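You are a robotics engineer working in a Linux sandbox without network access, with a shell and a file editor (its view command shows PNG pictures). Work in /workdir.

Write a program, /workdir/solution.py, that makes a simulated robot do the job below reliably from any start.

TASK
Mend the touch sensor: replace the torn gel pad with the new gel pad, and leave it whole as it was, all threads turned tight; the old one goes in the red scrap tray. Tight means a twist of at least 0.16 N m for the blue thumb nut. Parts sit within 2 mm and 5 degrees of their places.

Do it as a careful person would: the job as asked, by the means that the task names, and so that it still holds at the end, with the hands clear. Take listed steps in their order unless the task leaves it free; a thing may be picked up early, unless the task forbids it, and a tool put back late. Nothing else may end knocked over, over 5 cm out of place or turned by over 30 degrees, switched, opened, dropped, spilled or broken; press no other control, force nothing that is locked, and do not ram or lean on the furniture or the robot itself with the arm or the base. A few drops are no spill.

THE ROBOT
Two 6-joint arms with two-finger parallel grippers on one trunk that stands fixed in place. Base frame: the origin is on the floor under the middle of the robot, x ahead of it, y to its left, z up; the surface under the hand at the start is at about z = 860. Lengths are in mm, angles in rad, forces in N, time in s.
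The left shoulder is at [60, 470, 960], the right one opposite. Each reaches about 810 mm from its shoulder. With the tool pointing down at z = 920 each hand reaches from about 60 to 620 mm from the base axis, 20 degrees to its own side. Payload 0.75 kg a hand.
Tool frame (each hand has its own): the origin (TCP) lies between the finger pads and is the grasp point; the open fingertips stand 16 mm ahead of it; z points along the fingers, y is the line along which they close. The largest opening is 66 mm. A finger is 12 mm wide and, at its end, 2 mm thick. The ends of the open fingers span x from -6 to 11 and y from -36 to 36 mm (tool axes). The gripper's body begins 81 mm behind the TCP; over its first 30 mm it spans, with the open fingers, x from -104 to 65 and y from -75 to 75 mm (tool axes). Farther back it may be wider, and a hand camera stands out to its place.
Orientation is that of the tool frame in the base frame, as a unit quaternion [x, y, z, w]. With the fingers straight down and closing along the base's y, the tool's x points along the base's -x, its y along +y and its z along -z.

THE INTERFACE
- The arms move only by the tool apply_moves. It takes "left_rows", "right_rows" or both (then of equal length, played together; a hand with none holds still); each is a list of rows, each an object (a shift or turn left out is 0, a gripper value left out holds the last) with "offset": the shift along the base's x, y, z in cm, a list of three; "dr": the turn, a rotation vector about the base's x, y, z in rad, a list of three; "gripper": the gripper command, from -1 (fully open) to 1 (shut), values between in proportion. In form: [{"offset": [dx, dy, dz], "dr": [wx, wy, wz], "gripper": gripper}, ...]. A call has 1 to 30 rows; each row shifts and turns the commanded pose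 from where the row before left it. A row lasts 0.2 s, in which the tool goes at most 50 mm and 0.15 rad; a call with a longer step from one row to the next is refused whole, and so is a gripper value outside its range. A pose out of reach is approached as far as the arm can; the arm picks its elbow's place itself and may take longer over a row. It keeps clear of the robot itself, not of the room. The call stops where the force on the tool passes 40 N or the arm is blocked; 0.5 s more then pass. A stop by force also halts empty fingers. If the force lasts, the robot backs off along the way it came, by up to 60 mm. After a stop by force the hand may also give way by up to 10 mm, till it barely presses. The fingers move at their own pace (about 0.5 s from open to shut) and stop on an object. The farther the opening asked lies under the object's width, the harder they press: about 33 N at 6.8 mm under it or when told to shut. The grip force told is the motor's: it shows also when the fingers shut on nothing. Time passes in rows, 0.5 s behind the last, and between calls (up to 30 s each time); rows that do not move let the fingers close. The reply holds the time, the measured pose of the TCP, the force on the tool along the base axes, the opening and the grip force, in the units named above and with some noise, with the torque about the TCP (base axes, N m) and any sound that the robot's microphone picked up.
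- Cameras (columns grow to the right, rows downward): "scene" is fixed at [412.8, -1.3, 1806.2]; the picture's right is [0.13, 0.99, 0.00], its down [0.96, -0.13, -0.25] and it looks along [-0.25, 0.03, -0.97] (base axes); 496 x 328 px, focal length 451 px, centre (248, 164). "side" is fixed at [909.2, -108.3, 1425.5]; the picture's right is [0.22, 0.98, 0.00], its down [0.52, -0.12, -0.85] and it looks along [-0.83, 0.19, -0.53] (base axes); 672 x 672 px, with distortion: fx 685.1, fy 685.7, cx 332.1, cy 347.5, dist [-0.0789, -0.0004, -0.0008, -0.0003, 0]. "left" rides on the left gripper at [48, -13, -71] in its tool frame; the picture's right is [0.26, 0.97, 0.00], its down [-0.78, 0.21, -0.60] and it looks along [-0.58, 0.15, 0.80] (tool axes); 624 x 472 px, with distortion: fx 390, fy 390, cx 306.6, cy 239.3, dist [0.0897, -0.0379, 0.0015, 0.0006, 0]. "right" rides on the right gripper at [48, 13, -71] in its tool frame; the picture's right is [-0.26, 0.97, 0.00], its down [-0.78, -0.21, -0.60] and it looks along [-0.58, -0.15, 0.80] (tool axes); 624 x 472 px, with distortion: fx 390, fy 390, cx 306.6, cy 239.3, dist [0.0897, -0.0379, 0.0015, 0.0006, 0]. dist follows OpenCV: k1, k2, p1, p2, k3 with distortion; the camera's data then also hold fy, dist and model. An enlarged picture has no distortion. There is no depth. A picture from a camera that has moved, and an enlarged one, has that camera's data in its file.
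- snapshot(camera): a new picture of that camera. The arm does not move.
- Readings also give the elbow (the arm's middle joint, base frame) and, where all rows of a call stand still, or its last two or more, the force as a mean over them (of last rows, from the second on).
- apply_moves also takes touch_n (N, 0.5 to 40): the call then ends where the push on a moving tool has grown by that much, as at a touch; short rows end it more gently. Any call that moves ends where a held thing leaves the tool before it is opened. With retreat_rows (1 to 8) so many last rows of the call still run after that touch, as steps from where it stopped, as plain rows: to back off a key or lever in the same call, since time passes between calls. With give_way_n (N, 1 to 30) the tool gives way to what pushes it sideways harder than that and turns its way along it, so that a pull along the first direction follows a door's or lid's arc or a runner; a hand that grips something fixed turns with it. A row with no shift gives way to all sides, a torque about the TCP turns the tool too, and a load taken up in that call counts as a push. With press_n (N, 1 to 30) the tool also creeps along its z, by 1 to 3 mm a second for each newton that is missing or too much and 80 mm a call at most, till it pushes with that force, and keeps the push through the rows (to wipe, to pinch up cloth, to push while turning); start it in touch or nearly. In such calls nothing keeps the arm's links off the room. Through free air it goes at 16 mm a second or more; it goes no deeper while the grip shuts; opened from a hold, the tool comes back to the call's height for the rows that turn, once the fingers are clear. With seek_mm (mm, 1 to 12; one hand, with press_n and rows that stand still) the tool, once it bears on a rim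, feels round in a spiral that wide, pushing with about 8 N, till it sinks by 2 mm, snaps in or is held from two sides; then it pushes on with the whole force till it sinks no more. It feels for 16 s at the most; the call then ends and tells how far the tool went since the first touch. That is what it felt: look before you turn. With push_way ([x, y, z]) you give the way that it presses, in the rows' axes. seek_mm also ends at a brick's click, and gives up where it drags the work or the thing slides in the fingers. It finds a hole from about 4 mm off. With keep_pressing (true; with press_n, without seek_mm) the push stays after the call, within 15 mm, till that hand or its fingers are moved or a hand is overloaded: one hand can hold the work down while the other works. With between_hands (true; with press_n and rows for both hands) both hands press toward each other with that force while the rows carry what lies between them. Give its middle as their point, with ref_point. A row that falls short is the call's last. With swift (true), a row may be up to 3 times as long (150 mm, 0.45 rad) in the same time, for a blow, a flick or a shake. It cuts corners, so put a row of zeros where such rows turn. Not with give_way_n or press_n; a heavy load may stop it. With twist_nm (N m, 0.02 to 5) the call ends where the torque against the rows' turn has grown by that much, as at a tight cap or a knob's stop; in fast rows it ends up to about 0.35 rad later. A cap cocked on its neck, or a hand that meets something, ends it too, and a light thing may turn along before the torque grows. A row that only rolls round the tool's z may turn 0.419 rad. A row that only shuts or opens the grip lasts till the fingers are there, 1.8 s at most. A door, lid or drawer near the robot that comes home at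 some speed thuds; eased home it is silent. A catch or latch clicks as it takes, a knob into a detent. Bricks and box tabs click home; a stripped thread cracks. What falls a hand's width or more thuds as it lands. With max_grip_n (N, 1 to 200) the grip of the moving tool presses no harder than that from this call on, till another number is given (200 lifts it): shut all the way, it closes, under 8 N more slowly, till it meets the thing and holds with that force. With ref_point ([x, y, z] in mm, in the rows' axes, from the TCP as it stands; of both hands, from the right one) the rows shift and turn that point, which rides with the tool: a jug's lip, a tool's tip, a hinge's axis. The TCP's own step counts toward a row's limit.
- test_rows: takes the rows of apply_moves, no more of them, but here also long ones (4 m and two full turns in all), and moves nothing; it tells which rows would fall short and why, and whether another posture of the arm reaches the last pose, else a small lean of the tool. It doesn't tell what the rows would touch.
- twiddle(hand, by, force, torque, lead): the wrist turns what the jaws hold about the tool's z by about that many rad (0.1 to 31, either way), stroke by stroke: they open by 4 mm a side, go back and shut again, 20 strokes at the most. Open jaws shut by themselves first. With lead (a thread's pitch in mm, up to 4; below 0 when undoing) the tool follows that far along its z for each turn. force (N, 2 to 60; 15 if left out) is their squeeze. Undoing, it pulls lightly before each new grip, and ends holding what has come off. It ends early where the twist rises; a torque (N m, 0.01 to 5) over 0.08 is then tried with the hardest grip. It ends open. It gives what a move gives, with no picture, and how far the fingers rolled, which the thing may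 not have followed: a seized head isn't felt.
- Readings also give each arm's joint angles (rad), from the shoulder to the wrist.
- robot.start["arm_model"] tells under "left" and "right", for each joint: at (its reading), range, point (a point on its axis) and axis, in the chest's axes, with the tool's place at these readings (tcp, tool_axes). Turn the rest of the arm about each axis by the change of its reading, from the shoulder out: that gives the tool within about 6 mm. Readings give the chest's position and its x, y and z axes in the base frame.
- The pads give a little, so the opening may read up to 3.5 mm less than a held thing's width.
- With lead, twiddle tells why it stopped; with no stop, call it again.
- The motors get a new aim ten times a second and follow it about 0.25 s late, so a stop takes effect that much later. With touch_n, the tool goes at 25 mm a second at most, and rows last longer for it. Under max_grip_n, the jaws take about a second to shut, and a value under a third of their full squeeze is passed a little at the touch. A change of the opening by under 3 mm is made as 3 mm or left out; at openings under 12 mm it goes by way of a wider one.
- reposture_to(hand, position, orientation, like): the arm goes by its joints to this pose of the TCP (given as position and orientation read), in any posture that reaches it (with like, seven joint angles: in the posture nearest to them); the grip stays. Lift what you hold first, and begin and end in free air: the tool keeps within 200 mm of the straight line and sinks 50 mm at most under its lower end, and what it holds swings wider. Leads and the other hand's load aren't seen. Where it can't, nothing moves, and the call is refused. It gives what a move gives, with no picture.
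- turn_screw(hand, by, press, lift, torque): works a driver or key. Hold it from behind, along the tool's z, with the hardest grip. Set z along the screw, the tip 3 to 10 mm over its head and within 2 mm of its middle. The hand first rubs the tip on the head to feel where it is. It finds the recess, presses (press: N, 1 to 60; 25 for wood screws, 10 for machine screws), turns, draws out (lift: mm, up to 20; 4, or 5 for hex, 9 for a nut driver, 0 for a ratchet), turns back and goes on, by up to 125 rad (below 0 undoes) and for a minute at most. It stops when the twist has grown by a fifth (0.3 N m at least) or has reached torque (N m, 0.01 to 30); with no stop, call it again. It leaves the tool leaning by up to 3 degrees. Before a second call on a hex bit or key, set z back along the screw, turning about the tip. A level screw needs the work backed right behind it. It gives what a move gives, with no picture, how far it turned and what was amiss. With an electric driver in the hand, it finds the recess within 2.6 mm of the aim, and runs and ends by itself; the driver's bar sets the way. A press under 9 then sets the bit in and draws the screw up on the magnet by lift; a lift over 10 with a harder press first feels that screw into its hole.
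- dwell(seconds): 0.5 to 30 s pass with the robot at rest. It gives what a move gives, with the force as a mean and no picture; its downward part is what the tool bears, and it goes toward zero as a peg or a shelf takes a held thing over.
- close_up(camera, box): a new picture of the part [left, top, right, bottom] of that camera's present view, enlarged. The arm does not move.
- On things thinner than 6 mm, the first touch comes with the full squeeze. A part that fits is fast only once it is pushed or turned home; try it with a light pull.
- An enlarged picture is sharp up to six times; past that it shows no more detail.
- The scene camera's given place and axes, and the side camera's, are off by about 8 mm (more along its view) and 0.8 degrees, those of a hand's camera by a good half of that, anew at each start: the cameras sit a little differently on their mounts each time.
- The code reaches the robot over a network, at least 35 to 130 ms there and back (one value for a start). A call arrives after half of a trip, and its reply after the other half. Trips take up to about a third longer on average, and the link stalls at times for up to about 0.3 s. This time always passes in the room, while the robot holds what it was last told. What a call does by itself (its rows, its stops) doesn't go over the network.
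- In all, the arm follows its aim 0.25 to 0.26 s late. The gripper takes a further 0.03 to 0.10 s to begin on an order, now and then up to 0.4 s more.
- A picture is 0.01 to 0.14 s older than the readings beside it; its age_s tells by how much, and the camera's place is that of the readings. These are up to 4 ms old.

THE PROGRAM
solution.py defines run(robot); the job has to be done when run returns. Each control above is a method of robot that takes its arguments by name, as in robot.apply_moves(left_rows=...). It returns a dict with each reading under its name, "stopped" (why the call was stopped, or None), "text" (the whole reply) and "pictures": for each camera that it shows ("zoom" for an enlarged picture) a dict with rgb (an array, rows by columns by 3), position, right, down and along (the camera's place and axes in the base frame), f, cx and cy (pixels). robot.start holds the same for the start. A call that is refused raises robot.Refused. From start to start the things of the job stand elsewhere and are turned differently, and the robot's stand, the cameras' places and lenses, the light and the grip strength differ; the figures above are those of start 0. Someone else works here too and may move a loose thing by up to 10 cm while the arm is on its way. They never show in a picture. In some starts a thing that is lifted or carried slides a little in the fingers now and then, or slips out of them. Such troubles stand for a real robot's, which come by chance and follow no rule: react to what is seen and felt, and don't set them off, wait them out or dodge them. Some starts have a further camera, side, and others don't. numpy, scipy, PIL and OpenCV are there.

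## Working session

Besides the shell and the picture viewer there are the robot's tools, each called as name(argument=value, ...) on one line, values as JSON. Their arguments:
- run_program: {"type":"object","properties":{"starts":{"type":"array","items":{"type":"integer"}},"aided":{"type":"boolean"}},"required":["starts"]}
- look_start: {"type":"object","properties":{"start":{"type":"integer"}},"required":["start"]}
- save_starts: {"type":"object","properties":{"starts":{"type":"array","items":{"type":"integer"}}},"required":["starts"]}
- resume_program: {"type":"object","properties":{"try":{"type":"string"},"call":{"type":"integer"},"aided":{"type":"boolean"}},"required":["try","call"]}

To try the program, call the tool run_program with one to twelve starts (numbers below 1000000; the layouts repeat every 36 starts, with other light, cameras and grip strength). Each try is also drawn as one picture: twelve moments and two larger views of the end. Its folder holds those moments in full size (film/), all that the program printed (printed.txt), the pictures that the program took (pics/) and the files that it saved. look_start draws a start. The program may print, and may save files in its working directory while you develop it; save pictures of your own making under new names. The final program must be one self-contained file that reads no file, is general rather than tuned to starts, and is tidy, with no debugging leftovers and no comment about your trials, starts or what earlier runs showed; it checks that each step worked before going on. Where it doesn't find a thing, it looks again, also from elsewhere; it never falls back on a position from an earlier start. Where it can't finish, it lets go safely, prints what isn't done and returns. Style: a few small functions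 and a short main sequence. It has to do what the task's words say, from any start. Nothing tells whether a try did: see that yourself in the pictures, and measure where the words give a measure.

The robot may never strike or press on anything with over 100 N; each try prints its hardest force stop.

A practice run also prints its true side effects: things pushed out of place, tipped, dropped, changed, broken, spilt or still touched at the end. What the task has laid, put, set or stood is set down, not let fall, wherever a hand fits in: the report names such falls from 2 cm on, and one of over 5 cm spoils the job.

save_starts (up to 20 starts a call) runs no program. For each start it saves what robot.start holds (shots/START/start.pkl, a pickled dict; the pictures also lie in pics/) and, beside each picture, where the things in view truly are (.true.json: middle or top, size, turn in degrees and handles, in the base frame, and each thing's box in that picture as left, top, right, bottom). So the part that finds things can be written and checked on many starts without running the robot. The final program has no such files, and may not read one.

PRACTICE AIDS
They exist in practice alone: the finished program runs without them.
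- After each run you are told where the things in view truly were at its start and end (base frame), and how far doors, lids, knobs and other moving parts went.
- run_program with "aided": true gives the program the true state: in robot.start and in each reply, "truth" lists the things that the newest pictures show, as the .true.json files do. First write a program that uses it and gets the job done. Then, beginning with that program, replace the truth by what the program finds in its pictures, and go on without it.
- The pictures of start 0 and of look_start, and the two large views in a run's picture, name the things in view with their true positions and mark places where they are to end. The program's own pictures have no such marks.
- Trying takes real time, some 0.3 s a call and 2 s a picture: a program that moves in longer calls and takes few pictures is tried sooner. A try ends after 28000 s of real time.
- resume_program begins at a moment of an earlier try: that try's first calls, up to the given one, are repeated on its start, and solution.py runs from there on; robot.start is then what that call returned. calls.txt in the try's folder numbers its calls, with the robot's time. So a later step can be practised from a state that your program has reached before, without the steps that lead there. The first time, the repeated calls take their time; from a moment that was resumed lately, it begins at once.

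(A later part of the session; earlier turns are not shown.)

```bash
cd /workdir; grep -B3 -A8 "^!! Trouble" runs/025_start39/log.txt | sed -E 's/ r\[0. 0. 0.\] //; s/ tilt -?0.0 -?0.0\]/]/; s/ d\[0 0 0\]//; s/<[a-z_]+ (d\[|\{|->)/ \1/; s/  +/ /g' | cut -c1-190
```

```text
 263 t348 l lift<take d[ 0. 0. 35.] -> p[419.3 118.7 101.2] z[-1.7 0.3] q-1.27 f[-0.7 0.9 -3.2] tz0.00 w43.2 g32.7 
 264 t350 l move<rise d[ 0. 0. 29.8] r[1.4 1.8 0.2] -> p[419.2 118.3 140.7] z[-2.5 1. ] q-1.27 f[-5.9 5.5 -4.5] tz0.02 w43.2 g32.8 
 265 t352 l move<travel d[ 80.9 122.5 -15.7] r[-1. -2.3 43.5] -> p[500.3 239.3 114.4] z[-1.1 -0. ] q-0.80 f[ 1.2 -0.6 -0.9] tz-0.03 w0.0 g22.9 heard: thud | stopped in row 7 (left hand): the
!! Trouble: the left hand stopped in row 7 (left hand): the held thing left the tool; the commanded pose is now the measured one
 267 t354 l jaws<open_up<recover{'max_grip_n': 200} -> p[500.1 239.4 114.4] z[-1.1 -0. ] q-0.80 f[ 0.3 -0.4 0.1] tz-0.03 w13.0 g0.1 
 268 t356 l open_up<recover d[ 1.3 -0.6 35. ] -> p[501. 238.7 152.3] z[-0.8 -0.3] q-0.81 f[-6.6 3. -3.1] tz-0.04 w13.0 g0.1 
 269 t357 l jaws<open_up -> p[501.1 238.6 152.1] z[-1.1 -0.1] q-0.81 f[-6.5 3. -3.4] tz0.01 w65.9 g0.0 
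 271 t359 l roll<travel d[0. 0. 0.] r[ 0.9 0. 46.1] -> p[501.8 240.2 151.9] z[-0.9 0.8] q-0.00 f[-6.8 3.6 -3.1] tz0.04 w65.9 g0.2 
 272 t363 l move<travel d[-241.7 229.8 102.1] r[-0.5 -2.4 27.4] -> p[262.5 466.3 259.4] z[1.6 0.7] q0.02 f[ 2.2 -0.7 2.4] tz0.01 w65.9 g0.0 
=== STEP 4 put the torn pad in the tray (call 273)
 274 t364 l jaws<reach_round -> p[262.4 466.3 259.3] z[1.6 0.7] q0.02 f[2.5 0.5 2.3] tz-0.01 w65.9 g0.0 
 275 t368 l move<travel d[ 134.6 -336.2 -124.3] r[ -0.3 0.3 -27. ] -> p[394.5 134.5 129.2] z[ 1.4 -0.1] q0.33 f[-4.4 3.6 -2.3] tz0.02 w65.9 g0.1 
--
 387 t505 l move<rise d[ 0. 0. 47.4] r[-2.1 -0.4 -0.8] -> p[422.5 117. 116.5] z[-0.6 -6. ] q-1.35 f[ 1.6 -2.1 -2.6] tz0.00 w43.2 g33.2 
 388 t506 l roll<travel d[0. 0. 0.] r[ 0. 7.2 77.2] -> p[423.5 119.2 127.8] z[ 2. -3.6] q0.02 f[-3. 2.8 -2.6] tz0.01 w43.2 g33.1 
 389 t508 l move<travel d[ 66.6 107.6 -2.8] r[ 5.2 -0.5 11.8] -> p[489.3 225.2 123.5] z[2.2 2. ] q0.01 f[ 1. -0.5 0.2] tz0.00 w0.0 g24.3 heard: thud | stopped in row 5 (left hand): the held 
!! Trouble: the left hand stopped in row 5 (left hand): the held thing left the tool; the commanded pose is now the measured one
 391 t510 l jaws<open_up<recover{'max_grip_n': 200} -> p[489.3 225.2 123.5] z[2.2 2. ] q0.01 f[ 0.3 -0.8 -0.3] tz0.03 w13.0 g0.0 
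 392 t512 l open_up<recover d[-0.7 -1.3 35. ] -> p[489.2 225.4 160.9] z[2.6 1.9] q0.01 f[-5.4 4.8 -2.8] tz-0.03 w13.0 g0.0 
 393 t513 l jaws<open_up -> p[490.2 224.6 160.4] z[2.6 1.8] q0.00 f[ 3. -1.2 2.7] tz0.01 w65.9 g0.1 
 395 t518 l move<travel d[-230.1 245.4 93.6] r[-2.3 0.6 30.4] -> p[261. 469.1 259.4] z[1.8 0.7] q0.01 f[ 3.7 -0.6 2.3] tz0.01 w65.9 g0.0 
 397 t519 l jaws<reach_round -> p[260.9 469.1 259.3] z[1.8 0.7] q0.01 f[ 2.8 -0.5 1.7] tz0.02 w65.9 g0.0 
 398 t520 l roll<travel d[0. 0. 0.] r[-1.5 -0.7 88.6] -> p[258.6 468.9 257.7] z[0.1 1.5] q1.56 f[-2. -0.1 -2.9] tz0.02 w65.9 g0.0 
 399 t524 l move<travel d[ 220.6 -269. -122.7] r[ 0. 0. -32.] -> p[478.4 202. 132. ] z[0.6 1.6] q1.57 f[-2.7 0.8 -0.3] tz-0.01 w65.9 g0.0 
SIGHT 400_bezel look_over<reach_round<take m [0.99] [481.9 212.7 -0.7 yaw -34.7] moved [-11. -8.1 -0.7] skew [ 0.4 0.7 -0. ]
--
 402 t527 l move<travel d[ 2.2 14.3 0.5] r[-0.6 0.7 2.2] -> p[482.9 213.6 121.6] z[-0.3 -0.3] q-0.07 f[ 7.1 -4.7 2. ] tz-0.01 w65.9 g0.0 
 403 t528 l move<travel d[ -1. -0.9 -100.2] -> p[480.3 215.1 36.9] z[ 1.1 -1.1] q-0.07 f[0.5 0.2 2.4] tz0.00 w65.9 g0.0 
SIGHT 404_bezel reach_round<take<fetch m [0.12] [481.9 212.7 -0.7 yaw -34.7] moved [0. 0. 0.] skew [ 0.4 0.7 -0. ]
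!! Trouble: the bezel is not where it was
 406 t532 l move<rise d[ 0. 0. 94.5] r[-0.3 -0.7 0.1] -> p[480.5 214.8 112.8] z[-0.1 -0.4] q-0.06 f[ 2.4 -1.6 -2. ] tz-0.01 w65.9 g0.0 
 408 t533 l jaws<reach_round -> p[480.3 214.4 113.7] z[-0. -0.5] q-0.06 f[ 2.2 -1.1 -2.4] tz0.00 w65.9 g0.1 
 409 t535 l roll<travel d[0. 0. 0.] r[-1.8 1.7 93. ] -> p[480.3 215.1 124.1] z[0.7 0.6] q1.57 f[-2. 2. -1.5] tz-0.03 w65.9 g0.0 
 410 t536 l move<travel d[-12.6 -22.9 10.2] r[ 0.4 0.7 -3.2] -> p[467.1 190.8 136.9] z[0.3 0.9] q1.58 f[-5.2 3.7 -2.3] tz0.01 w65.9 g0.0 
SIGHT 411_bezel look_over<reach_round<take m [0.17, 0.99] [457.1 301.7 -8.1 yaw -34.3] moved [-24.8 89. -7.4] skew [-1.5 0.5 -0. ]
 412 t538 l move<travel d[-24.1 90.2 -10. ] r[ 1.9 -0.7 0.4] -> p[444.2 279.1 121.6] z[-0.2 3. ] q1.46 f[ 5.3 -2.5 1.8] tz0.01 w65.9 g0.1 
SIGHT 413_bezel look_over<reach_round<take m [0.99] [456.2 301.8 -2.1 yaw -34.4] moved [-0.9 0.1 6. ] skew [-0.3 0.5 -0. ]
 414 t540 l roll<travel d[0. 0. 0.] r[ 1.8 1.9 -95.2] -> p[445. 279.4 120.9] z[0.5 1.5] q-0.21 f[ 5.3 -3. 1.5] tz-0.04 w65.9 g0.1 
```

```bash
cd /workdir && wc -l src/*.py && cat src/a_geometry.py src/b_view.py
```

```text
  174 src/a_geometry.py
  131 src/b_view.py
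  174 src/c_hand.py
  159 src/d_bench.py
  357 src/e_job.py
  995 total
"""Replace the touch sensor's torn gel pad: open the sensor, scrap the old pad, fit the new one, close it tight."""
from contextlib import suppress

import cv2
import numpy as np
from scipy.spatial.transform import Rotation

inv, norm = np.linalg.inv, np.linalg.norm
TABLE = 860.0
TIP = 16.0
DOWN = np.diag([-1.0, 1.0, -1.0])
MATCH = 0.5
PITCH, THREAD, ROLL, TIGHT = 1.0, 6.0, 2.52, 0.28


class Mishap(Exception):
    """A step did not work out and may be tried again."""


# ---------------------------------------------------------------- geometry

def turn(vector):
    return Rotation.from_rotvec(vector).as_matrix()


def pose(position=(0, 0, 0), rotation=np.eye(3)):
    T = np.eye(4)
    T[:3, :3], T[:3, 3] = rotation, position
    return T


def level(position=(0, 0, 0), yaw=0.0):
    return pose(position, turn([0, 0, yaw]))


def yaw_of(T):
    return np.arctan2(T[1, 0], T[0, 0])


def apply(T, points):
    return np.asarray(points, float) @ T[:3, :3].T + T[:3, 3]


def shifted(T, step):
    """T moved by a shift and, if six numbers are given, turned about its own origin."""
    return pose(T[:3, 3] + step[:3], turn(step[3:]) @ T[:3, :3] if len(step) > 3 else T[:3, :3])


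def raised(T, height):
    return shifted(T, [0, 0, height])


def step_to(goal, T):
    return np.r_[goal[:3, 3] - T[:3, 3], Rotation.from_matrix(goal[:3, :3] @ T[:3, :3].T).as_rotvec()]


def apart(A, B):
    return norm(A[:2, 3] - B[:2, 3])


def tool_at(T, height, yaw=0.0):
    """The tool pointing down on a frame, with its fingertips this high over the origin."""
    return T @ level((0, 0, height + TIP), yaw) @ pose(rotation=DOWN)


def grid(*axes):
    return np.stack(np.meshgrid(*axes), -1).reshape(-1, len(axes))


def spread(reach, pitch):
    run = np.arange(-reach, reach + 0.01, pitch)
    return grid(run, run, [0.0])


# ---------------------------------------------------------------- shapes

def box(length, width, radius=0.0):
    angle = np.linspace(0, np.pi / 2, 4 if radius else 1)
    corner = np.c_[length / 2 - radius + radius * np.cos(angle), width / 2 - radius + radius * np.sin(angle)]
    return np.vstack([corner, (corner * [-1, 1])[::-1], -corner, (corner * [1, -1])[::-1]])


def disc(diameter, x=0.0):
    angle = np.arange(24) * np.pi / 12
    return np.c_[x + diameter / 2 * np.cos(angle), diameter / 2 * np.sin(angle)]


class Prism:
    """A convex outline between two heights; `shown` names its top, bottom and upright edges that can be seen."""

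    def __init__(self, outline, bottom, top, shown="tbu", solid=True):
        self.outline, self.bottom, self.top, self.shown, self.solid = outline, bottom, top, shown, solid
        sides = np.roll(outline, -1, 0) - outline
        self.run = np.r_[0, np.cumsum(norm(sides, axis=1))]
        self.way = np.c_[sides / norm(sides, axis=1)[:, None], np.zeros(len(sides))]
        self.normal = np.vstack([np.cross(self.way, [0, 0, 1]), [0, 0, 1], [0, 0, -1]])
        self.offset = np.r_[(self.normal[:-2, :2] * outline).sum(1), top, -bottom]
        self.corners = np.vstack([np.c_[outline, np.full(len(outline), z)] for z in (bottom, top)])

    def moved(self, x, y, z):
        return Prism(self.outline + [x, y], self.bottom + z, self.top + z, self.shown, self.solid)

    def edges(self, eye, gap):
        """Rows of point and direction along the edges that face the eye."""
        facing = (self.normal @ eye > self.offset)[:-2]
        run = np.arange(gap / 2, self.run[-1], gap)
        side = np.searchsorted(self.run, run) - 1
        ring = np.c_[self.corners[side] + self.way[side] * (run - self.run[side])[:, None], self.way[side]]
        rows = [np.zeros((0, 6))]
        if "t" in self.shown:
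            rows.append(ring + [0, 0, self.top - self.bottom, 0, 0, 0])
        if "b" in self.shown:
            rows.append(ring[facing[side]])
        if "u" in self.shown:
            for x, y in self.outline[facing != np.roll(facing, 1)]:
                rows += [[x, y, z, 0, 0, 1] for z in np.arange(self.bottom + gap / 2, self.top, gap)]
        return np.vstack(rows)

    def depth(self, points, margin):
        return (self.offset + margin - points @ self.normal.T).min(1).clip(min=0).sum()

    def hides(self, eye, points):
        rate = (points - eye) @ self.normal.T + 1e-9
        cut = (self.offset - 0.2 - self.normal @ eye) / rate
        return self.solid & (np.where(rate < 0, cut, 0).max(1) < np.where(rate > 0, cut, 1).min(1).clip(max=1))


class Finger:
    """One finger's outline in the tool frame, as the hand's camera sees it."""
    solid = True

    def __init__(self, side, opening):
        tip = np.array([[-1.2, 0, TIP], [8.6, 0, TIP], [8.6, 2.07, TIP], [-1.2, 2.07, TIP]])
        root = tip + 45 * np.array([[-0.37, 0.104, -1], [0.204, 0.104, -1], [0.204, 0.438, -1], [-0.37, 0.438, -1]])
        self.corners = (np.vstack([tip, root]) + [0, opening / 2, 0]) * [1, side, 1]

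    def edges(self, eye, gap):
        rows = []
        for a, b, part in ((0, 1, 0.9), (0, 4, 0.8), (2, 6, 0.55)):
            length = norm(self.corners[b] - self.corners[a])
            way = (self.corners[b] - self.corners[a]) / length
            rows += [np.r_[self.corners[a] + way * run, way] for run in np.arange(1.2, part * length, gap)]
        return np.array(rows)

    def hides(self, eye, points):
        return np.zeros(len(points), bool)


def fingers(opening):
    return [Finger(-1, opening), Finger(1, opening)]


def hand_hull(opening):
    """Points on the outside of the fingers, the camera and the gripper's body, in the tool frame."""
    jaws = [[x, side * (opening / 2 + 2 + 0.44 * h), TIP - h]
            for h in range(0, 91, 15) for x in (-2 - 0.37 * h, 0, 9 + 0.2 * h) for side in (-1, 1)]
    camera = [[x, y, z] for x, z in ((32, -56), (55, -68), (80, -82)) for y in (-36, -12, 12, 36)]
    return np.vstack([jaws, camera, grid(np.linspace(-104, 65, 7), np.linspace(-75, 75, 6), [-81])])


STUD = 43.0
STUDS = {x: [Prism(disc(6, x), 64.8, 80.3, "u"), Prism(disc(4, x), 80.3, 81.3, "t")] for x in (-STUD, STUD)}
BODY = [Prism(box(123.5, 83.3), 0, 17.9, "t"), Prism(box(49.4, 43.7, 1.7), 19.9, 56.1),
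        Prism(box(37, 31.1), 50, 56.1, "t", False), *[Prism(disc(11, x), 20, 64.8, "tu") for x in STUDS],
        *STUDS[-STUD], *STUDS[STUD]]
NUT = [Prism(disc(21.8), 4.3, 13), Prism(disc(6.4), 0, 13, "t", False)]
BEZEL = [Prism(box(110.2, 43.9, 12), -0.2, 7.5), Prism(box(27.6, 21.6), 0, 8.1, "t", False),
         *[Prism(disc(7.4, x), 0, 8, "t", False) for x in STUDS]]
PAD = [Prism(box(36.1, 30.1), 1.7, 15.7), Prism(box(25.5, 19.9, 2), 15.7, 25.4, "tu")]
TRAY = [Prism(box(110, 85, 8), 0, 26, "t"), Prism(box(104, 79, 5), 4, 26, "t", False)]

# Lowest and highest hue, saturation and value; the hue is OpenCV's, plus 20 so that red does not wrap.
GREEN, BLUE, RED = ((80, 100, 35), (115, 255, 255)), ((122, 155, 45), (135, 255, 255)), ((12, 115, 60), (24, 255, 255))
PALE_BLUE, GREY, WOOD = ((120, 55, 60), (134, 175, 255)), ((0, 0, 45), (180, 70, 255)), ((28, 50, 60), (45, 255, 255))


# ---------------------------------------------------------------- seeing

def camera_place(picture):
    axes = np.array([picture["right"], picture["down"], picture["along"]]).T
    return pose(picture["position"], Rotation.from_matrix(axes).as_matrix())


def coloured(rgb, colour):
    hsv = cv2.cvtColor(rgb, cv2.COLOR_RGB2HSV)
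    hsv[..., 0] = (hsv[..., 0] + 20) % 180
    return cv2.inRange(hsv, *colour) // 255


class View:
    """A picture, with the pose of the camera that took it."""

    def __init__(self, picture, place):
        self.rgb, self.place = picture["rgb"], place
        self.focal = np.array([picture["f"], picture.get("fy", picture["f"])])
        self.centre = np.array([picture["cx"], picture["cy"]]) - 0.5
        self.distortion = np.array(picture.get("dist", np.zeros(5)), float)
        self.tone = cv2.GaussianBlur(np.log(self.rgb.astype(np.float32) + 15), (0, 0), 0.7)
        self.free = np.ones(self.rgb.shape[:2], np.uint8)

    def project(self, points):
        local = apply(inv(self.place), points)
        x, y = np.moveaxis(local[..., :2] / local[..., 2:].clip(min=5), -1, 0)
        k1, k2, p1, p2, k3 = self.distortion
        r = np.minimum(x * x + y * y, 1.5)
        gain = 1 + k1 * r + k2 * r ** 2 + k3 * r ** 3
        bent = [x * gain + 2 * p1 * x * y + p2 * (r + 2 * x * x), y * gain + p1 * (r + 2 * y * y) + 2 * p2 * x * y]
        return np.stack(bent, -1) * self.focal + self.centre

    def on_plane(self, pixels, z):
        flat = (np.asarray(pixels, float) - self.centre) / self.focal
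        flat = cv2.undistortPoints(flat.reshape(-1, 1, 2), np.eye(3), self.distortion).reshape(-1, 2)
        rays = np.c_[flat, np.ones(len(flat))] @ self.place[:3, :3].T
        return self.place[:3, 3] + rays * (z - self.place[2, 3]) / rays[:, 2:].clip(max=-0.01)

    def read(self, image, pixels, outside=cv2.BORDER_REPLICATE):
        pixels = pixels.astype(np.float32)
        return cv2.remap(image, pixels[..., 0], pixels[..., 1], cv2.INTER_LINEAR, borderMode=outside)

    def region(self, points):
        hull = cv2.convexHull(self.project(points).clip(-9999, 9999).astype(np.int32))
        return cv2.fillConvexPoly(np.zeros_like(self.free), hull, 1)

    def cover(self, shape, T, margin=3):
        """Leave out of later fits what this shape hides; through its holes the view stays free."""
        hidden = np.zeros_like(self.free)
        for part in shape:
            corners = apply(T, part.corners)
            if part.solid:
                hidden |= self.region(corners)
            else:
                hidden &= 1 - np.minimum(*map(self.region, np.split(corners, 2)))
        self.free &= 1 - cv2.dilate(hidden, np.ones((2 * margin + 1,) * 2))

    def patches(self, colour, size, z):
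        """Level poses of the patches of this colour and about this size at height z, the likeliest first."""
        smooth = cv2.medianBlur(self.rgb, 3)
        mask, wood, found = coloured(smooth, colour) * self.free, coloured(smooth, WOOD), []
        for contour in cv2.findContours(mask, cv2.RETR_EXTERNAL, cv2.CHAIN_APPROX_NONE)[0]:
            if len(contour) > 12:
                middle, sides, angle = cv2.minAreaRect(self.on_plane(contour[:, 0], z)[:, :2].astype(np.float32))
                T = level((*middle, z), np.radians(angle + 90 * (sides[1] > sides[0])))
                misfit = abs(np.log((np.sort(sides)[::-1] + 1) / size)).max()
                on_wood = self.read(wood, self.project(apply(T, np.c_[disc(size[0] + 45), np.zeros(24)]))[None]).mean()
                if misfit < 0.55 and on_wood > 0.3 and middle[0] < 600:
                    found.append((misfit - on_wood, T))
        return [T for _, T in sorted(found, key=lambda item: item[0])]

    def outline(self, shape, T, gap):
        """The shape's edge points in its own frame, their pixels, the normals there, and which are in sight."""
        eye = apply(inv(T), self.place[:3, 3])
        rows = np.vstack([part.edges(eye, gap) for part in shape])
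        rows = rows[~np.any([part.hides(eye, rows[:, :3]) for part in shape], 0)]
        pixels = self.project(apply(T, rows[:, :3]))
        way = self.project(apply(T, rows[:, :3] + 0.1 * rows[:, 3:])) - pixels
        normals = way[:, ::-1] * [-1, 1] / (norm(way, axis=1)[:, None] + 1e-9)
        return rows[:, :3], pixels, normals, self.read(self.free, pixels[None], cv2.BORDER_CONSTANT)[0] > 0

    def edge_near(self, pixels, normals, span):
        """Offset and strength of the best edge within span pixels along each normal."""
        run = np.arange(-span - 1, span + 1.1, 0.5)
        line, along = pixels[:, None] + normals[:, None] * run[:, None], normals[:, None, ::-1] * [1, -1]
        profile = np.mean([self.read(self.tone, line + k * along) for k in (-1.5, 0, 1.5)], 0)
        rise = norm(profile[:, 2:] - profile[:, :-2], axis=2)
        before, at, after, run = rise[:, :-2], rise[:, 1:-1], rise[:, 2:], run[2:-2]
        score = (at >= np.maximum(before, after)) * np.minimum(at, 0.12 + 0.2 * at) * np.exp(-0.8 * (run / span) ** 2)
        best = np.arange(len(pixels)), score.argmax(1)
        fine = 0.25 * (before - after)[best] / np.minimum((before - 2 * at + after)[best], -1e-6)
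        return run[best[1]] + fine.clip(-0.5, 0.5), at[best] * (score[best] > 0)

    def search(self, shape, starts, shifts, keep=3):
        """The few shifted starts whose outline lies best on the picture's edges."""
        soft = cv2.GaussianBlur(self.tone, (0, 0), 1.5)
        found = []
        for start in starts:
            points, _, normals, _ = self.outline(shape, start, 3.0)
            pixels = self.project(apply(start, points) + shifts[:, None])
            contrast = norm(self.read(soft, pixels + 3 * normals) - self.read(soft, pixels - 3 * normals), axis=2)
            score = np.where(self.read(self.free, pixels, cv2.BORDER_CONSTANT), contrast.clip(max=0.5), 0.15).mean(1)
            found += [(score[i], shifted(start, shifts[i])) for i in np.argsort(-score)[:keep]]
        return [T for _, T in sorted(found, key=lambda item: -item[0])[:keep]]

    def fit(self, shape, start, doubt, spans):
        """Pull the outline onto the picture's edges; gives the pose and the share of the outline that matches."""
        change, prior = np.zeros(6), np.diag(1 / np.square(doubt))
        for span in spans:
            T = shifted(start, change)
            points, pixels, normals, seen = self.outline(shape, T, 1.2)
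            if seen.sum() < 20:
                return T, 0.0
            points, pixels, normals = points[seen], pixels[seen], normals[seen]
            offset, strength = self.edge_near(pixels, normals, span)
            trust = ((strength - 0.03) / 0.08).clip(0, 1)
            slope = np.stack([((self.project(apply(shifted(T, d), points)) - pixels) * normals).sum(1) / d.sum()
                              for d in np.diag([0.01] * 3 + [1e-4] * 3)], 1)
            for width in np.geomspace(span, max(span / 5, 0.6), 6):
                weight = trust / (1 + (offset / width) ** 2) ** 2 / (2 * width) ** 2
                step = np.linalg.solve(slope.T @ (slope * weight[:, None]) + prior,
                                       slope.T @ (weight * offset) - prior @ change)
                change, offset = change + step, offset - slope @ step
        return shifted(start, change), np.sum((abs(offset) < 1) & (trust > 0.3)) / max(len(points), 50 + 0.1 * len(seen))

    def locate(self, shape, starts, shifts, doubt, spans=(5, 3, 2)):
        fits = [self.fit(shape, start, doubt, spans) for start in self.search(shape, starts, shifts) + starts[:1]]
        return max(fits, key=lambda fit: fit[1])
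```

```bash
cd /workdir && cat src/c_hand.py src/d_bench.py
```

```text
# ---------------------------------------------------------------- the hands

class Hand:
    """One arm. Its poses are the readings, with the skew that its camera finds taken out of the orientation."""
    SPAN, WRIST, CLEAR = 578.0, 200.0, TABLE + TIP + 125

    def __init__(self, robot, side):
        self.robot, self.side, self.reply = robot, side, robot.start
        model = robot.start["arm_model"][side]
        self.shoulder = np.add(model["point"][1], robot.start["chest position"])
        self.roll_sense = -np.sign(np.dot(model["axis"][6], model["tool_axes"][2]))
        self.skew, self.aim = np.eye(3), DOWN
        self.told_mount, self.mount = inv(self.pose) @ camera_place(robot.start["pictures"][side]), None
        self.held, self.grip = None, None

    def reading(self, name):
        return np.array(self.reply[f"{self.side}_{name}"], float)

    def outward(self, position):
        """The turn about the upright that points the base's x from the shoulder to a position."""
        return turn([0, 0, np.arctan2(position[1] - self.shoulder[1], position[0] - self.shoulder[0])])

    def skew_at(self, position):
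        return self.outward(position) @ self.skew @ self.outward(position).T

    @property
    def read_pose(self):
        return pose(self.reading("position"), Rotation.from_quat(self.reading("orientation")).as_matrix())

    @property
    def pose(self):
        T = self.read_pose
        return pose(T[:3, 3], self.skew_at(T[:3, 3]) @ T[:3, :3])

    @property
    def opening(self):
        return float(self.reading("gripper_width"))

    @property
    def wound(self):
        return self.roll_sense * self.reading("joint angles")[6]

    def wind(self, T):
        """The wrist's roll at a tool pose."""
        return yaw_of(pose(rotation=self.outward(T[:3, 3]).T @ T[:3, :3] @ DOWN))

    def distance(self, T):
        return norm(T[:2, 3] - self.shoulder[:2])

    def leaning(self, T, pivot=None):
        """T, leant outward about a pivot as far as it takes to reach it with ease."""
        pivot = (T if pivot is None else pivot)[:3, 3]
        leans = Rotation.from_rotvec(np.outer(np.arange(0, -0.8, -0.02), self.outward(pivot)[:, 1]))
        wrists = pivot + leans.apply(apply(T, [0, 0, -self.WRIST]) - pivot)
        lean = leans[np.argmin(norm(wrists - self.shoulder, axis=1).clip(min=self.SPAN))].as_matrix()
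        return pose(pivot + lean @ (T[:3, 3] - pivot), lean @ T[:3, :3])

    def play(self, rows, **options):
        """Run the rows, and tell whether the touch, twist or seat that the options wait for ended them."""
        for i in range(0, len(rows), 30):
            self.reply = self.robot.apply_moves(**{self.side + "_rows": rows[i:i + 30]}, **options)
            why = self.reply["stopped"] or ""
            for row in rows[i:i + 30]:
                self.aim = turn(row.get("dr", [0, 0, 0])) @ self.aim
            if "now the measured" in why:
                self.aim = self.read_pose[:3, :3]
            if "asked" in why or "seek_mm" in options:
                return True
            if why:
                raise Mishap(f"the {self.side} hand {why}")
        return False

    def shift(self, step, pace=35.0, swing=0.13, rest=0, **options):
        step = np.r_[step, 0, 0, 0][:6]
        count = int(max(norm(step[:3]) / pace, norm(step[3:]) / swing)) + 1
        unit = np.repeat([0.1, 0.001], 3)
        parts = np.diff(np.round(np.linspace(0, step, count + 1) / unit) * unit, axis=0)
        rows = [{"offset": list(part[:3] / 10), "dr": list(part[3:])} for part in parts]
        return self.play(rows + [{"offset": [0, 0, 0]}] * rest, **options)

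    def move(self, goal, pace=35.0):
        goal = pose(goal[:3, 3], self.skew_at(goal[:3, 3]).T @ goal[:3, :3])
        self.shift(step_to(goal, pose(self.reading("position"), self.aim)), pace, rest=1)

    def upright(self, position, wind):
        return pose(position, self.outward(position) @ turn([0, 0, wind]) @ DOWN)

    def roll(self, goal, swing=0.41, step=(0, 0, 0), **options):
        """Turn the wrist to this roll, which grows anticlockwise as seen from above."""
        return self.shift(np.r_[step, (self.wound - goal) * self.aim[:, 2]], swing=swing, **options)

    def back_off(self, height):
        """Lift the tool to this height at least; the joints' friction swallows part of each lift."""
        for _ in range(3):
            if self.pose[2, 3] < height:
                self.shift([0, 0, height + 12 - self.pose[2, 3]], 10)

    def rise(self):
        if self.pose[2, 3] < self.CLEAR - 12:
            self.move(self.leaning(raised(self.pose, self.CLEAR + 6 - self.pose[2, 3])), 20)

    def travel(self, goal):
        """Go to a pose, above everything on the table unless it is close by."""
        if apart(goal, self.pose) > 25 or abs(self.wind(goal) - self.wound) > 0.4:
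            self.rise()
            if abs(self.wind(goal) - self.wound) > 0.6:
                self.roll(self.wind(goal))
            if goal[2, 3] < self.CLEAR - 12:
                self.move(self.leaning(raised(goal, self.CLEAR - goal[2, 3])))
        self.move(self.leaning(goal), 25)

    def aside(self):
        goal = pose(self.shoulder + [200, 0, 170], DOWN)
        if apart(goal, self.pose) > 25:
            self.travel(goal)

    def glide(self, goal, within=1.0):
        """Come down on a position, mending on the way the sideways miss that the joints' friction leaves."""
        spare = self.pose[2, 3] - goal[2, 3] + 30
        for _ in range(12):
            miss = goal[:3, 3] - self.pose[:3, 3]
            if miss[2] > -1.5 and (norm(miss[:2]) < within or miss[2] > 2):
                break
            sag = 2 * max(0, -miss @ self.outward(goal[:3, 3])[:, 0])  # an inward step makes the arm sink
            drop = np.clip(-miss[2] - sag, 0, max(4, -miss[2] / 2))
            spare -= drop
            if spare < 0:
                raise Mishap(f"something is in the way of the {self.side} hand")
            self.shift(np.r_[0.7 * miss[:2], -drop], 8)

    def touch_down(self, goal):
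        """Lower the tool till it touches, and tell how far above the goal it stays."""
        gap = self.pose[2, 3] - goal[2, 3]
        for _ in range(4):
            self.shift([0, 0, -gap - 18], 3, touch_n=5)
            before, gap = gap, self.pose[2, 3] - goal[2, 3]
            if gap < 2 or gap > before - 0.5:
                break
        return gap

    def jaws(self, opening, **options):
        self.play([{"gripper": 1 - min(opening, 66) / 33}], **options)

    def shut_on(self, thing, force=200):
        self.jaws(0, max_grip_n=force)
        if not self.feels(thing):
            raise Mishap(f"the fingers missed the {thing.name}")

    def feels(self, thing):
        return any(-4.5 < self.opening - width < 2.5 for _, width in thing.grips)

    def view(self):
        """A picture from the hand's camera, whose place on the hand is found once from the fingers' outline."""
        picture = self.robot.snapshot(camera=self.side)["pictures"][self.side]
        if self.mount is None:
            shifts = grid(*[np.arange(-9, 9.1, 1.2)] * 2, np.arange(-18, 18.1, 2)) @ self.told_mount[:3, :3].T
            view = View(picture, self.told_mount)
            T, _ = view.locate(fingers(self.opening), [pose()], shifts, np.repeat([8, 0.006], 3), (8, 5, 3, 2))
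            self.mount = inv(T) @ self.told_mount
        tool = camera_place(picture) @ inv(self.told_mount)
        view = View(picture, pose(tool[:3, 3], self.skew_at(tool[:3, 3]) @ tool[:3, :3]) @ self.mount)
        view.tool = view.place @ inv(self.mount)
        view.cover(fingers(self.opening), view.tool)
        return view

    def straighten(self, view, T, trust):
        """A thing that stands level was seen at T: learn the skew from its tilt, and give its level pose."""
        here, fix = view.tool[:3, 3], turn(trust * np.cross(T[:3, 2], [0, 0, 1]))
        self.skew = self.outward(here).T @ fix @ self.outward(here) @ self.skew
        swing = pose(here - fix @ here, fix)
        view.place = swing @ view.place
        return level((swing @ T)[:3, 3], yaw_of(T))


# ---------------------------------------------------------------- the things on the table

class Thing:
    """`face` is the colour, size and height of the face that it is known by; the fingertips go `hold` above its foot."""

    def __init__(self, name, shape, face, hold=0.0, widths=(), seat=None, fitted=False):
        self.name, self.shape, self.face, self.hold, self.seat, self.fitted = name, shape, face, hold, seat, fitted
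        self.grips = [(np.pi * (k / len(widths) + half), width) for k, width in enumerate(widths) for half in (0, 1)]
        self.place, self.lost, self.turns = None, False, 0.0

    @property
    def rest(self):
        """Where it lies on the sensor; a nut stands higher by the turns that it is undone."""
        return np.add(self.seat, [0, 0, PITCH * np.clip(self.turns, 0, THREAD)])


class Bench:
    """What is known of the things and of the free room between them."""
    CORNER, CELL, CELLS = np.array([100.0, -700.0]), 4.0, (160, 350)

    def __init__(self, robot):
        self.robot, self.hands = robot, [Hand(robot, "left"), Hand(robot, "right")]
        self.sensor = Thing("sensor", BODY, (GREY, (123, 83), 18), 28, [44])
        self.tray = Thing("tray", TRAY, (RED, (110, 85), 20))
        self.bezel = Thing("bezel", BEZEL, (GREEN, (110, 44), 7), 2.5, [44], (0, 0, 66), True)
        self.nuts = [Thing("nut", NUT, (BLUE, (23, 23), 11), 5, [22, 22], (x, 0, 74), True) for x in STUDS]
        self.old = Thing("torn pad", PAD, (GREY, (38, 32), 16), 10.5, [30, 36], (0, 0, 50), True)
        self.new = Thing("new pad", PAD, (PALE_BLUE, (38, 32), 13), 10.5, [30, 36], (0, 0, 50))
        self.things = [self.sensor, self.tray, self.bezel, *self.nuts, self.old, self.new]
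        self.hand, self.room, self.home, self.pulled = None, None, None, np.zeros(3)

    def standing(self):
        return [thing for thing in self.things if not thing.fitted and all(hand.held is not thing for hand in self.hands)]

    def shape(self, thing):
        fitted = [part for part in self.things if part.fitted and thing is self.sensor]
        return thing.shape + [prism.moved(*part.rest) for part in fitted for prism in part.shape]

    def put(self, thing, T):
        """Note a thing's place; the sensor and its parts move as one, and each of two like ends keeps its name."""
        if thing.fitted:
            thing, T = self.sensor, shifted(self.sensor.place, (T - thing.place)[:3, 3])
        if thing.place is not None and T[:3, 0] @ thing.place[:3, 0] < 0:
            T = T @ level(yaw=np.pi)
        thing.place, thing.lost = T, False
        for part in self.things:
            if part.fitted and self.sensor.place is not None:
                part.place = self.sensor.place @ level(part.rest)

    def spot(self, view, thing):
        """Places where the thing's colour shows and no other thing is known to be."""
        colour, size, z = thing.face
        if thing is self.sensor and self.bezel.fitted:
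            colour, size, z = GREEN, self.bezel.face[1], 73
        others = [other.place for other in self.standing() if other not in (thing, self.tray) and other.shape is thing.shape
                  and other.place is not None and not other.lost]
        places = [raised(T, -z) for T in view.patches(colour, size, TABLE + z)]
        return [T for T in places if all(apart(T, other) > 25 for other in others)
                and (thing.place is None or apart(T, thing.place) < 350)][:3]

    def outlooks(self):
        """Views of the whole table: from above with the arms out of the way, and then from the hands."""
        for hand in self.hands:
            hand.aside()
        picture = self.robot.snapshot(camera="scene")["pictures"]["scene"]
        yield View(picture, camera_place(picture))
        for hand in self.hands:
            for angle in np.sign(hand.shoulder[1]) * np.array([-1.1, -0.6, 0]):
                hand.travel(level(hand.shoulder, angle) @ pose((260, 0, 150), DOWN))
                yield hand.view()

    def survey(self):
        """Find the things whose place is not known, and map the clear wood round them."""
        for count, view in enumerate(self.outlooks()):
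            for thing in self.standing():
                places = self.spot(view, thing) if thing.place is None or thing.lost else []
                if places:
                    self.put(thing, places[0])
            if count == 0:
                self.map_room(view)
            missing = [thing.name for thing in self.standing() if thing.place is None or thing.lost]
            if not missing:
                return
        raise Mishap(f"the {missing[0]} is not to be seen")

    def map_room(self, view):
        for thing in self.standing():
            for T in self.spot(view, thing)[:1]:
                view.cover([prism for prism in self.shape(thing) if prism.solid], T, 6)
        x, y = (self.CORNER[k] + self.CELL * np.arange(self.CELLS[k]) for k in (0, 1))
        pixels = view.project(grid(x, y, [TABLE])).reshape(len(y), len(x), 2)
        top = view.read(cv2.medianBlur(view.rgb, 5), pixels, cv2.BORDER_CONSTANT)
        rough = cv2.morphologyEx(np.log(top[..., 1] + np.float32(15)), cv2.MORPH_GRADIENT, np.ones((2, 2))) > 0.12
        taken = (rough | (coloured(top, WOOD) == 0)) * view.read(view.free, pixels)
        clear = cv2.blur(taken.astype(np.float32), (7, 7)) < 0.3
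        self.room = cv2.distanceTransform(clear.astype(np.uint8), cv2.DIST_L2, 5).T * self.CELL

    def crowding(self, points, spared=(), margin=14.0):
        """How far these points reach into the space round other things."""
        cells = ((points[:, :2] - self.CORNER) / self.CELL).astype(int).clip(0, np.subtract(self.CELLS, 1))
        clutter = ((margin - self.room[tuple(cells.T)]).clip(min=0) * (points[:, 2] < TABLE + 60)).sum()
        return clutter + sum(prism.depth(apply(inv(thing.place), points), margin) for thing in self.standing()
                             if thing not in spared for prism in self.shape(thing) if prism.solid)

    def least_crowded(self, options, points_of, spared=()):
        """The first option that is clear, or else the clearest."""
        costs = []
        for option in options:
            costs.append(self.crowding(points_of(option), spared))
            if costs[-1] == 0:
                break
        return options[int(np.argmin(costs))]

    def sight(self, hand, thing, wide=False):
        """Measure a thing's place, and that of what the hand holds, in a new picture from the hand."""
        view = hand.view()
        if hand.held:
            slides = grid(np.arange(-6, 6.1, 1.5), [-1.5, 0, 1.5], np.arange(-6, 6.1, 3)) @ view.tool[:3, :3].T
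            T, match = view.locate(hand.held.shape, [view.tool @ hand.grip], slides, np.repeat([5, 0.03], 3))
            if match < MATCH:
                raise Mishap(f"the {hand.held.name} is not seen in the fingers")
            hand.grip = inv(view.tool) @ T
            view.cover(hand.held.shape, T)
        shape, loosely = self.shape(thing), (np.repeat([15, 0.08], 3), (12, 8, 5, 3, 2))
        starts = [thing.place @ level(yaw=yaw) for yaw in (0, -0.08, 0.08)]
        if wide:
            T, match = view.locate(shape, starts, spread(27, 3), *loosely)
            starts = [T @ level(yaw=np.pi * k / 20) for T in self.spot(view, thing) for k in range(20)] if match < 0.7 else []
            if starts:
                T, match = max((T, match), view.locate(shape, starts, spread(12, 3), *loosely), key=lambda fit: fit[1])
        else:
            T, match = view.locate(shape, starts, spread(12, 1.5), [4, 4, 4, 0.012, 0.012, 0.06])
        if match < MATCH:
            thing.lost = wide
            raise Mishap(f"the {thing.name} is not where it was")
        self.put(thing, hand.straighten(view, T, min(1.0, thing.face[1][0] / 110)))
        return view

    def check_seat(self, view, part):
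        T, match = view.locate(part.shape, [part.place], grid([-1, 1], [-1, 1], np.arange(0, 16, 1.5)), np.repeat([3, 0.05], 3))
        if match < MATCH or norm(step_to(T, part.place)[:3]) > 2.5:
            part.fitted, part.place = part in self.nuts, level(T[:3, 3], yaw_of(T))
            raise Mishap(f"the {part.name} does not sit in its place")

    def look_over(self, hand, thing):
        """Look down on a thing from above everything, and follow it if it has been moved."""
        for other in self.hands:
            if other is not hand:
                other.aside()
        stand_off = pose((25, -35 * np.sign(hand.told_mount[1, 3]) if hand.held else 0, 0))
        for _ in range(3):
            before = thing.place
            looks = [tool_at(before, 135, yaw) @ stand_off for yaw in (np.pi / 2, -np.pi / 2)]
            hand.travel(hand.leaning(min(looks, key=lambda T: abs(hand.wind(T))), before))
            self.sight(hand, thing, wide=True)
            if apart(before, thing.place) < 35:
                return
```

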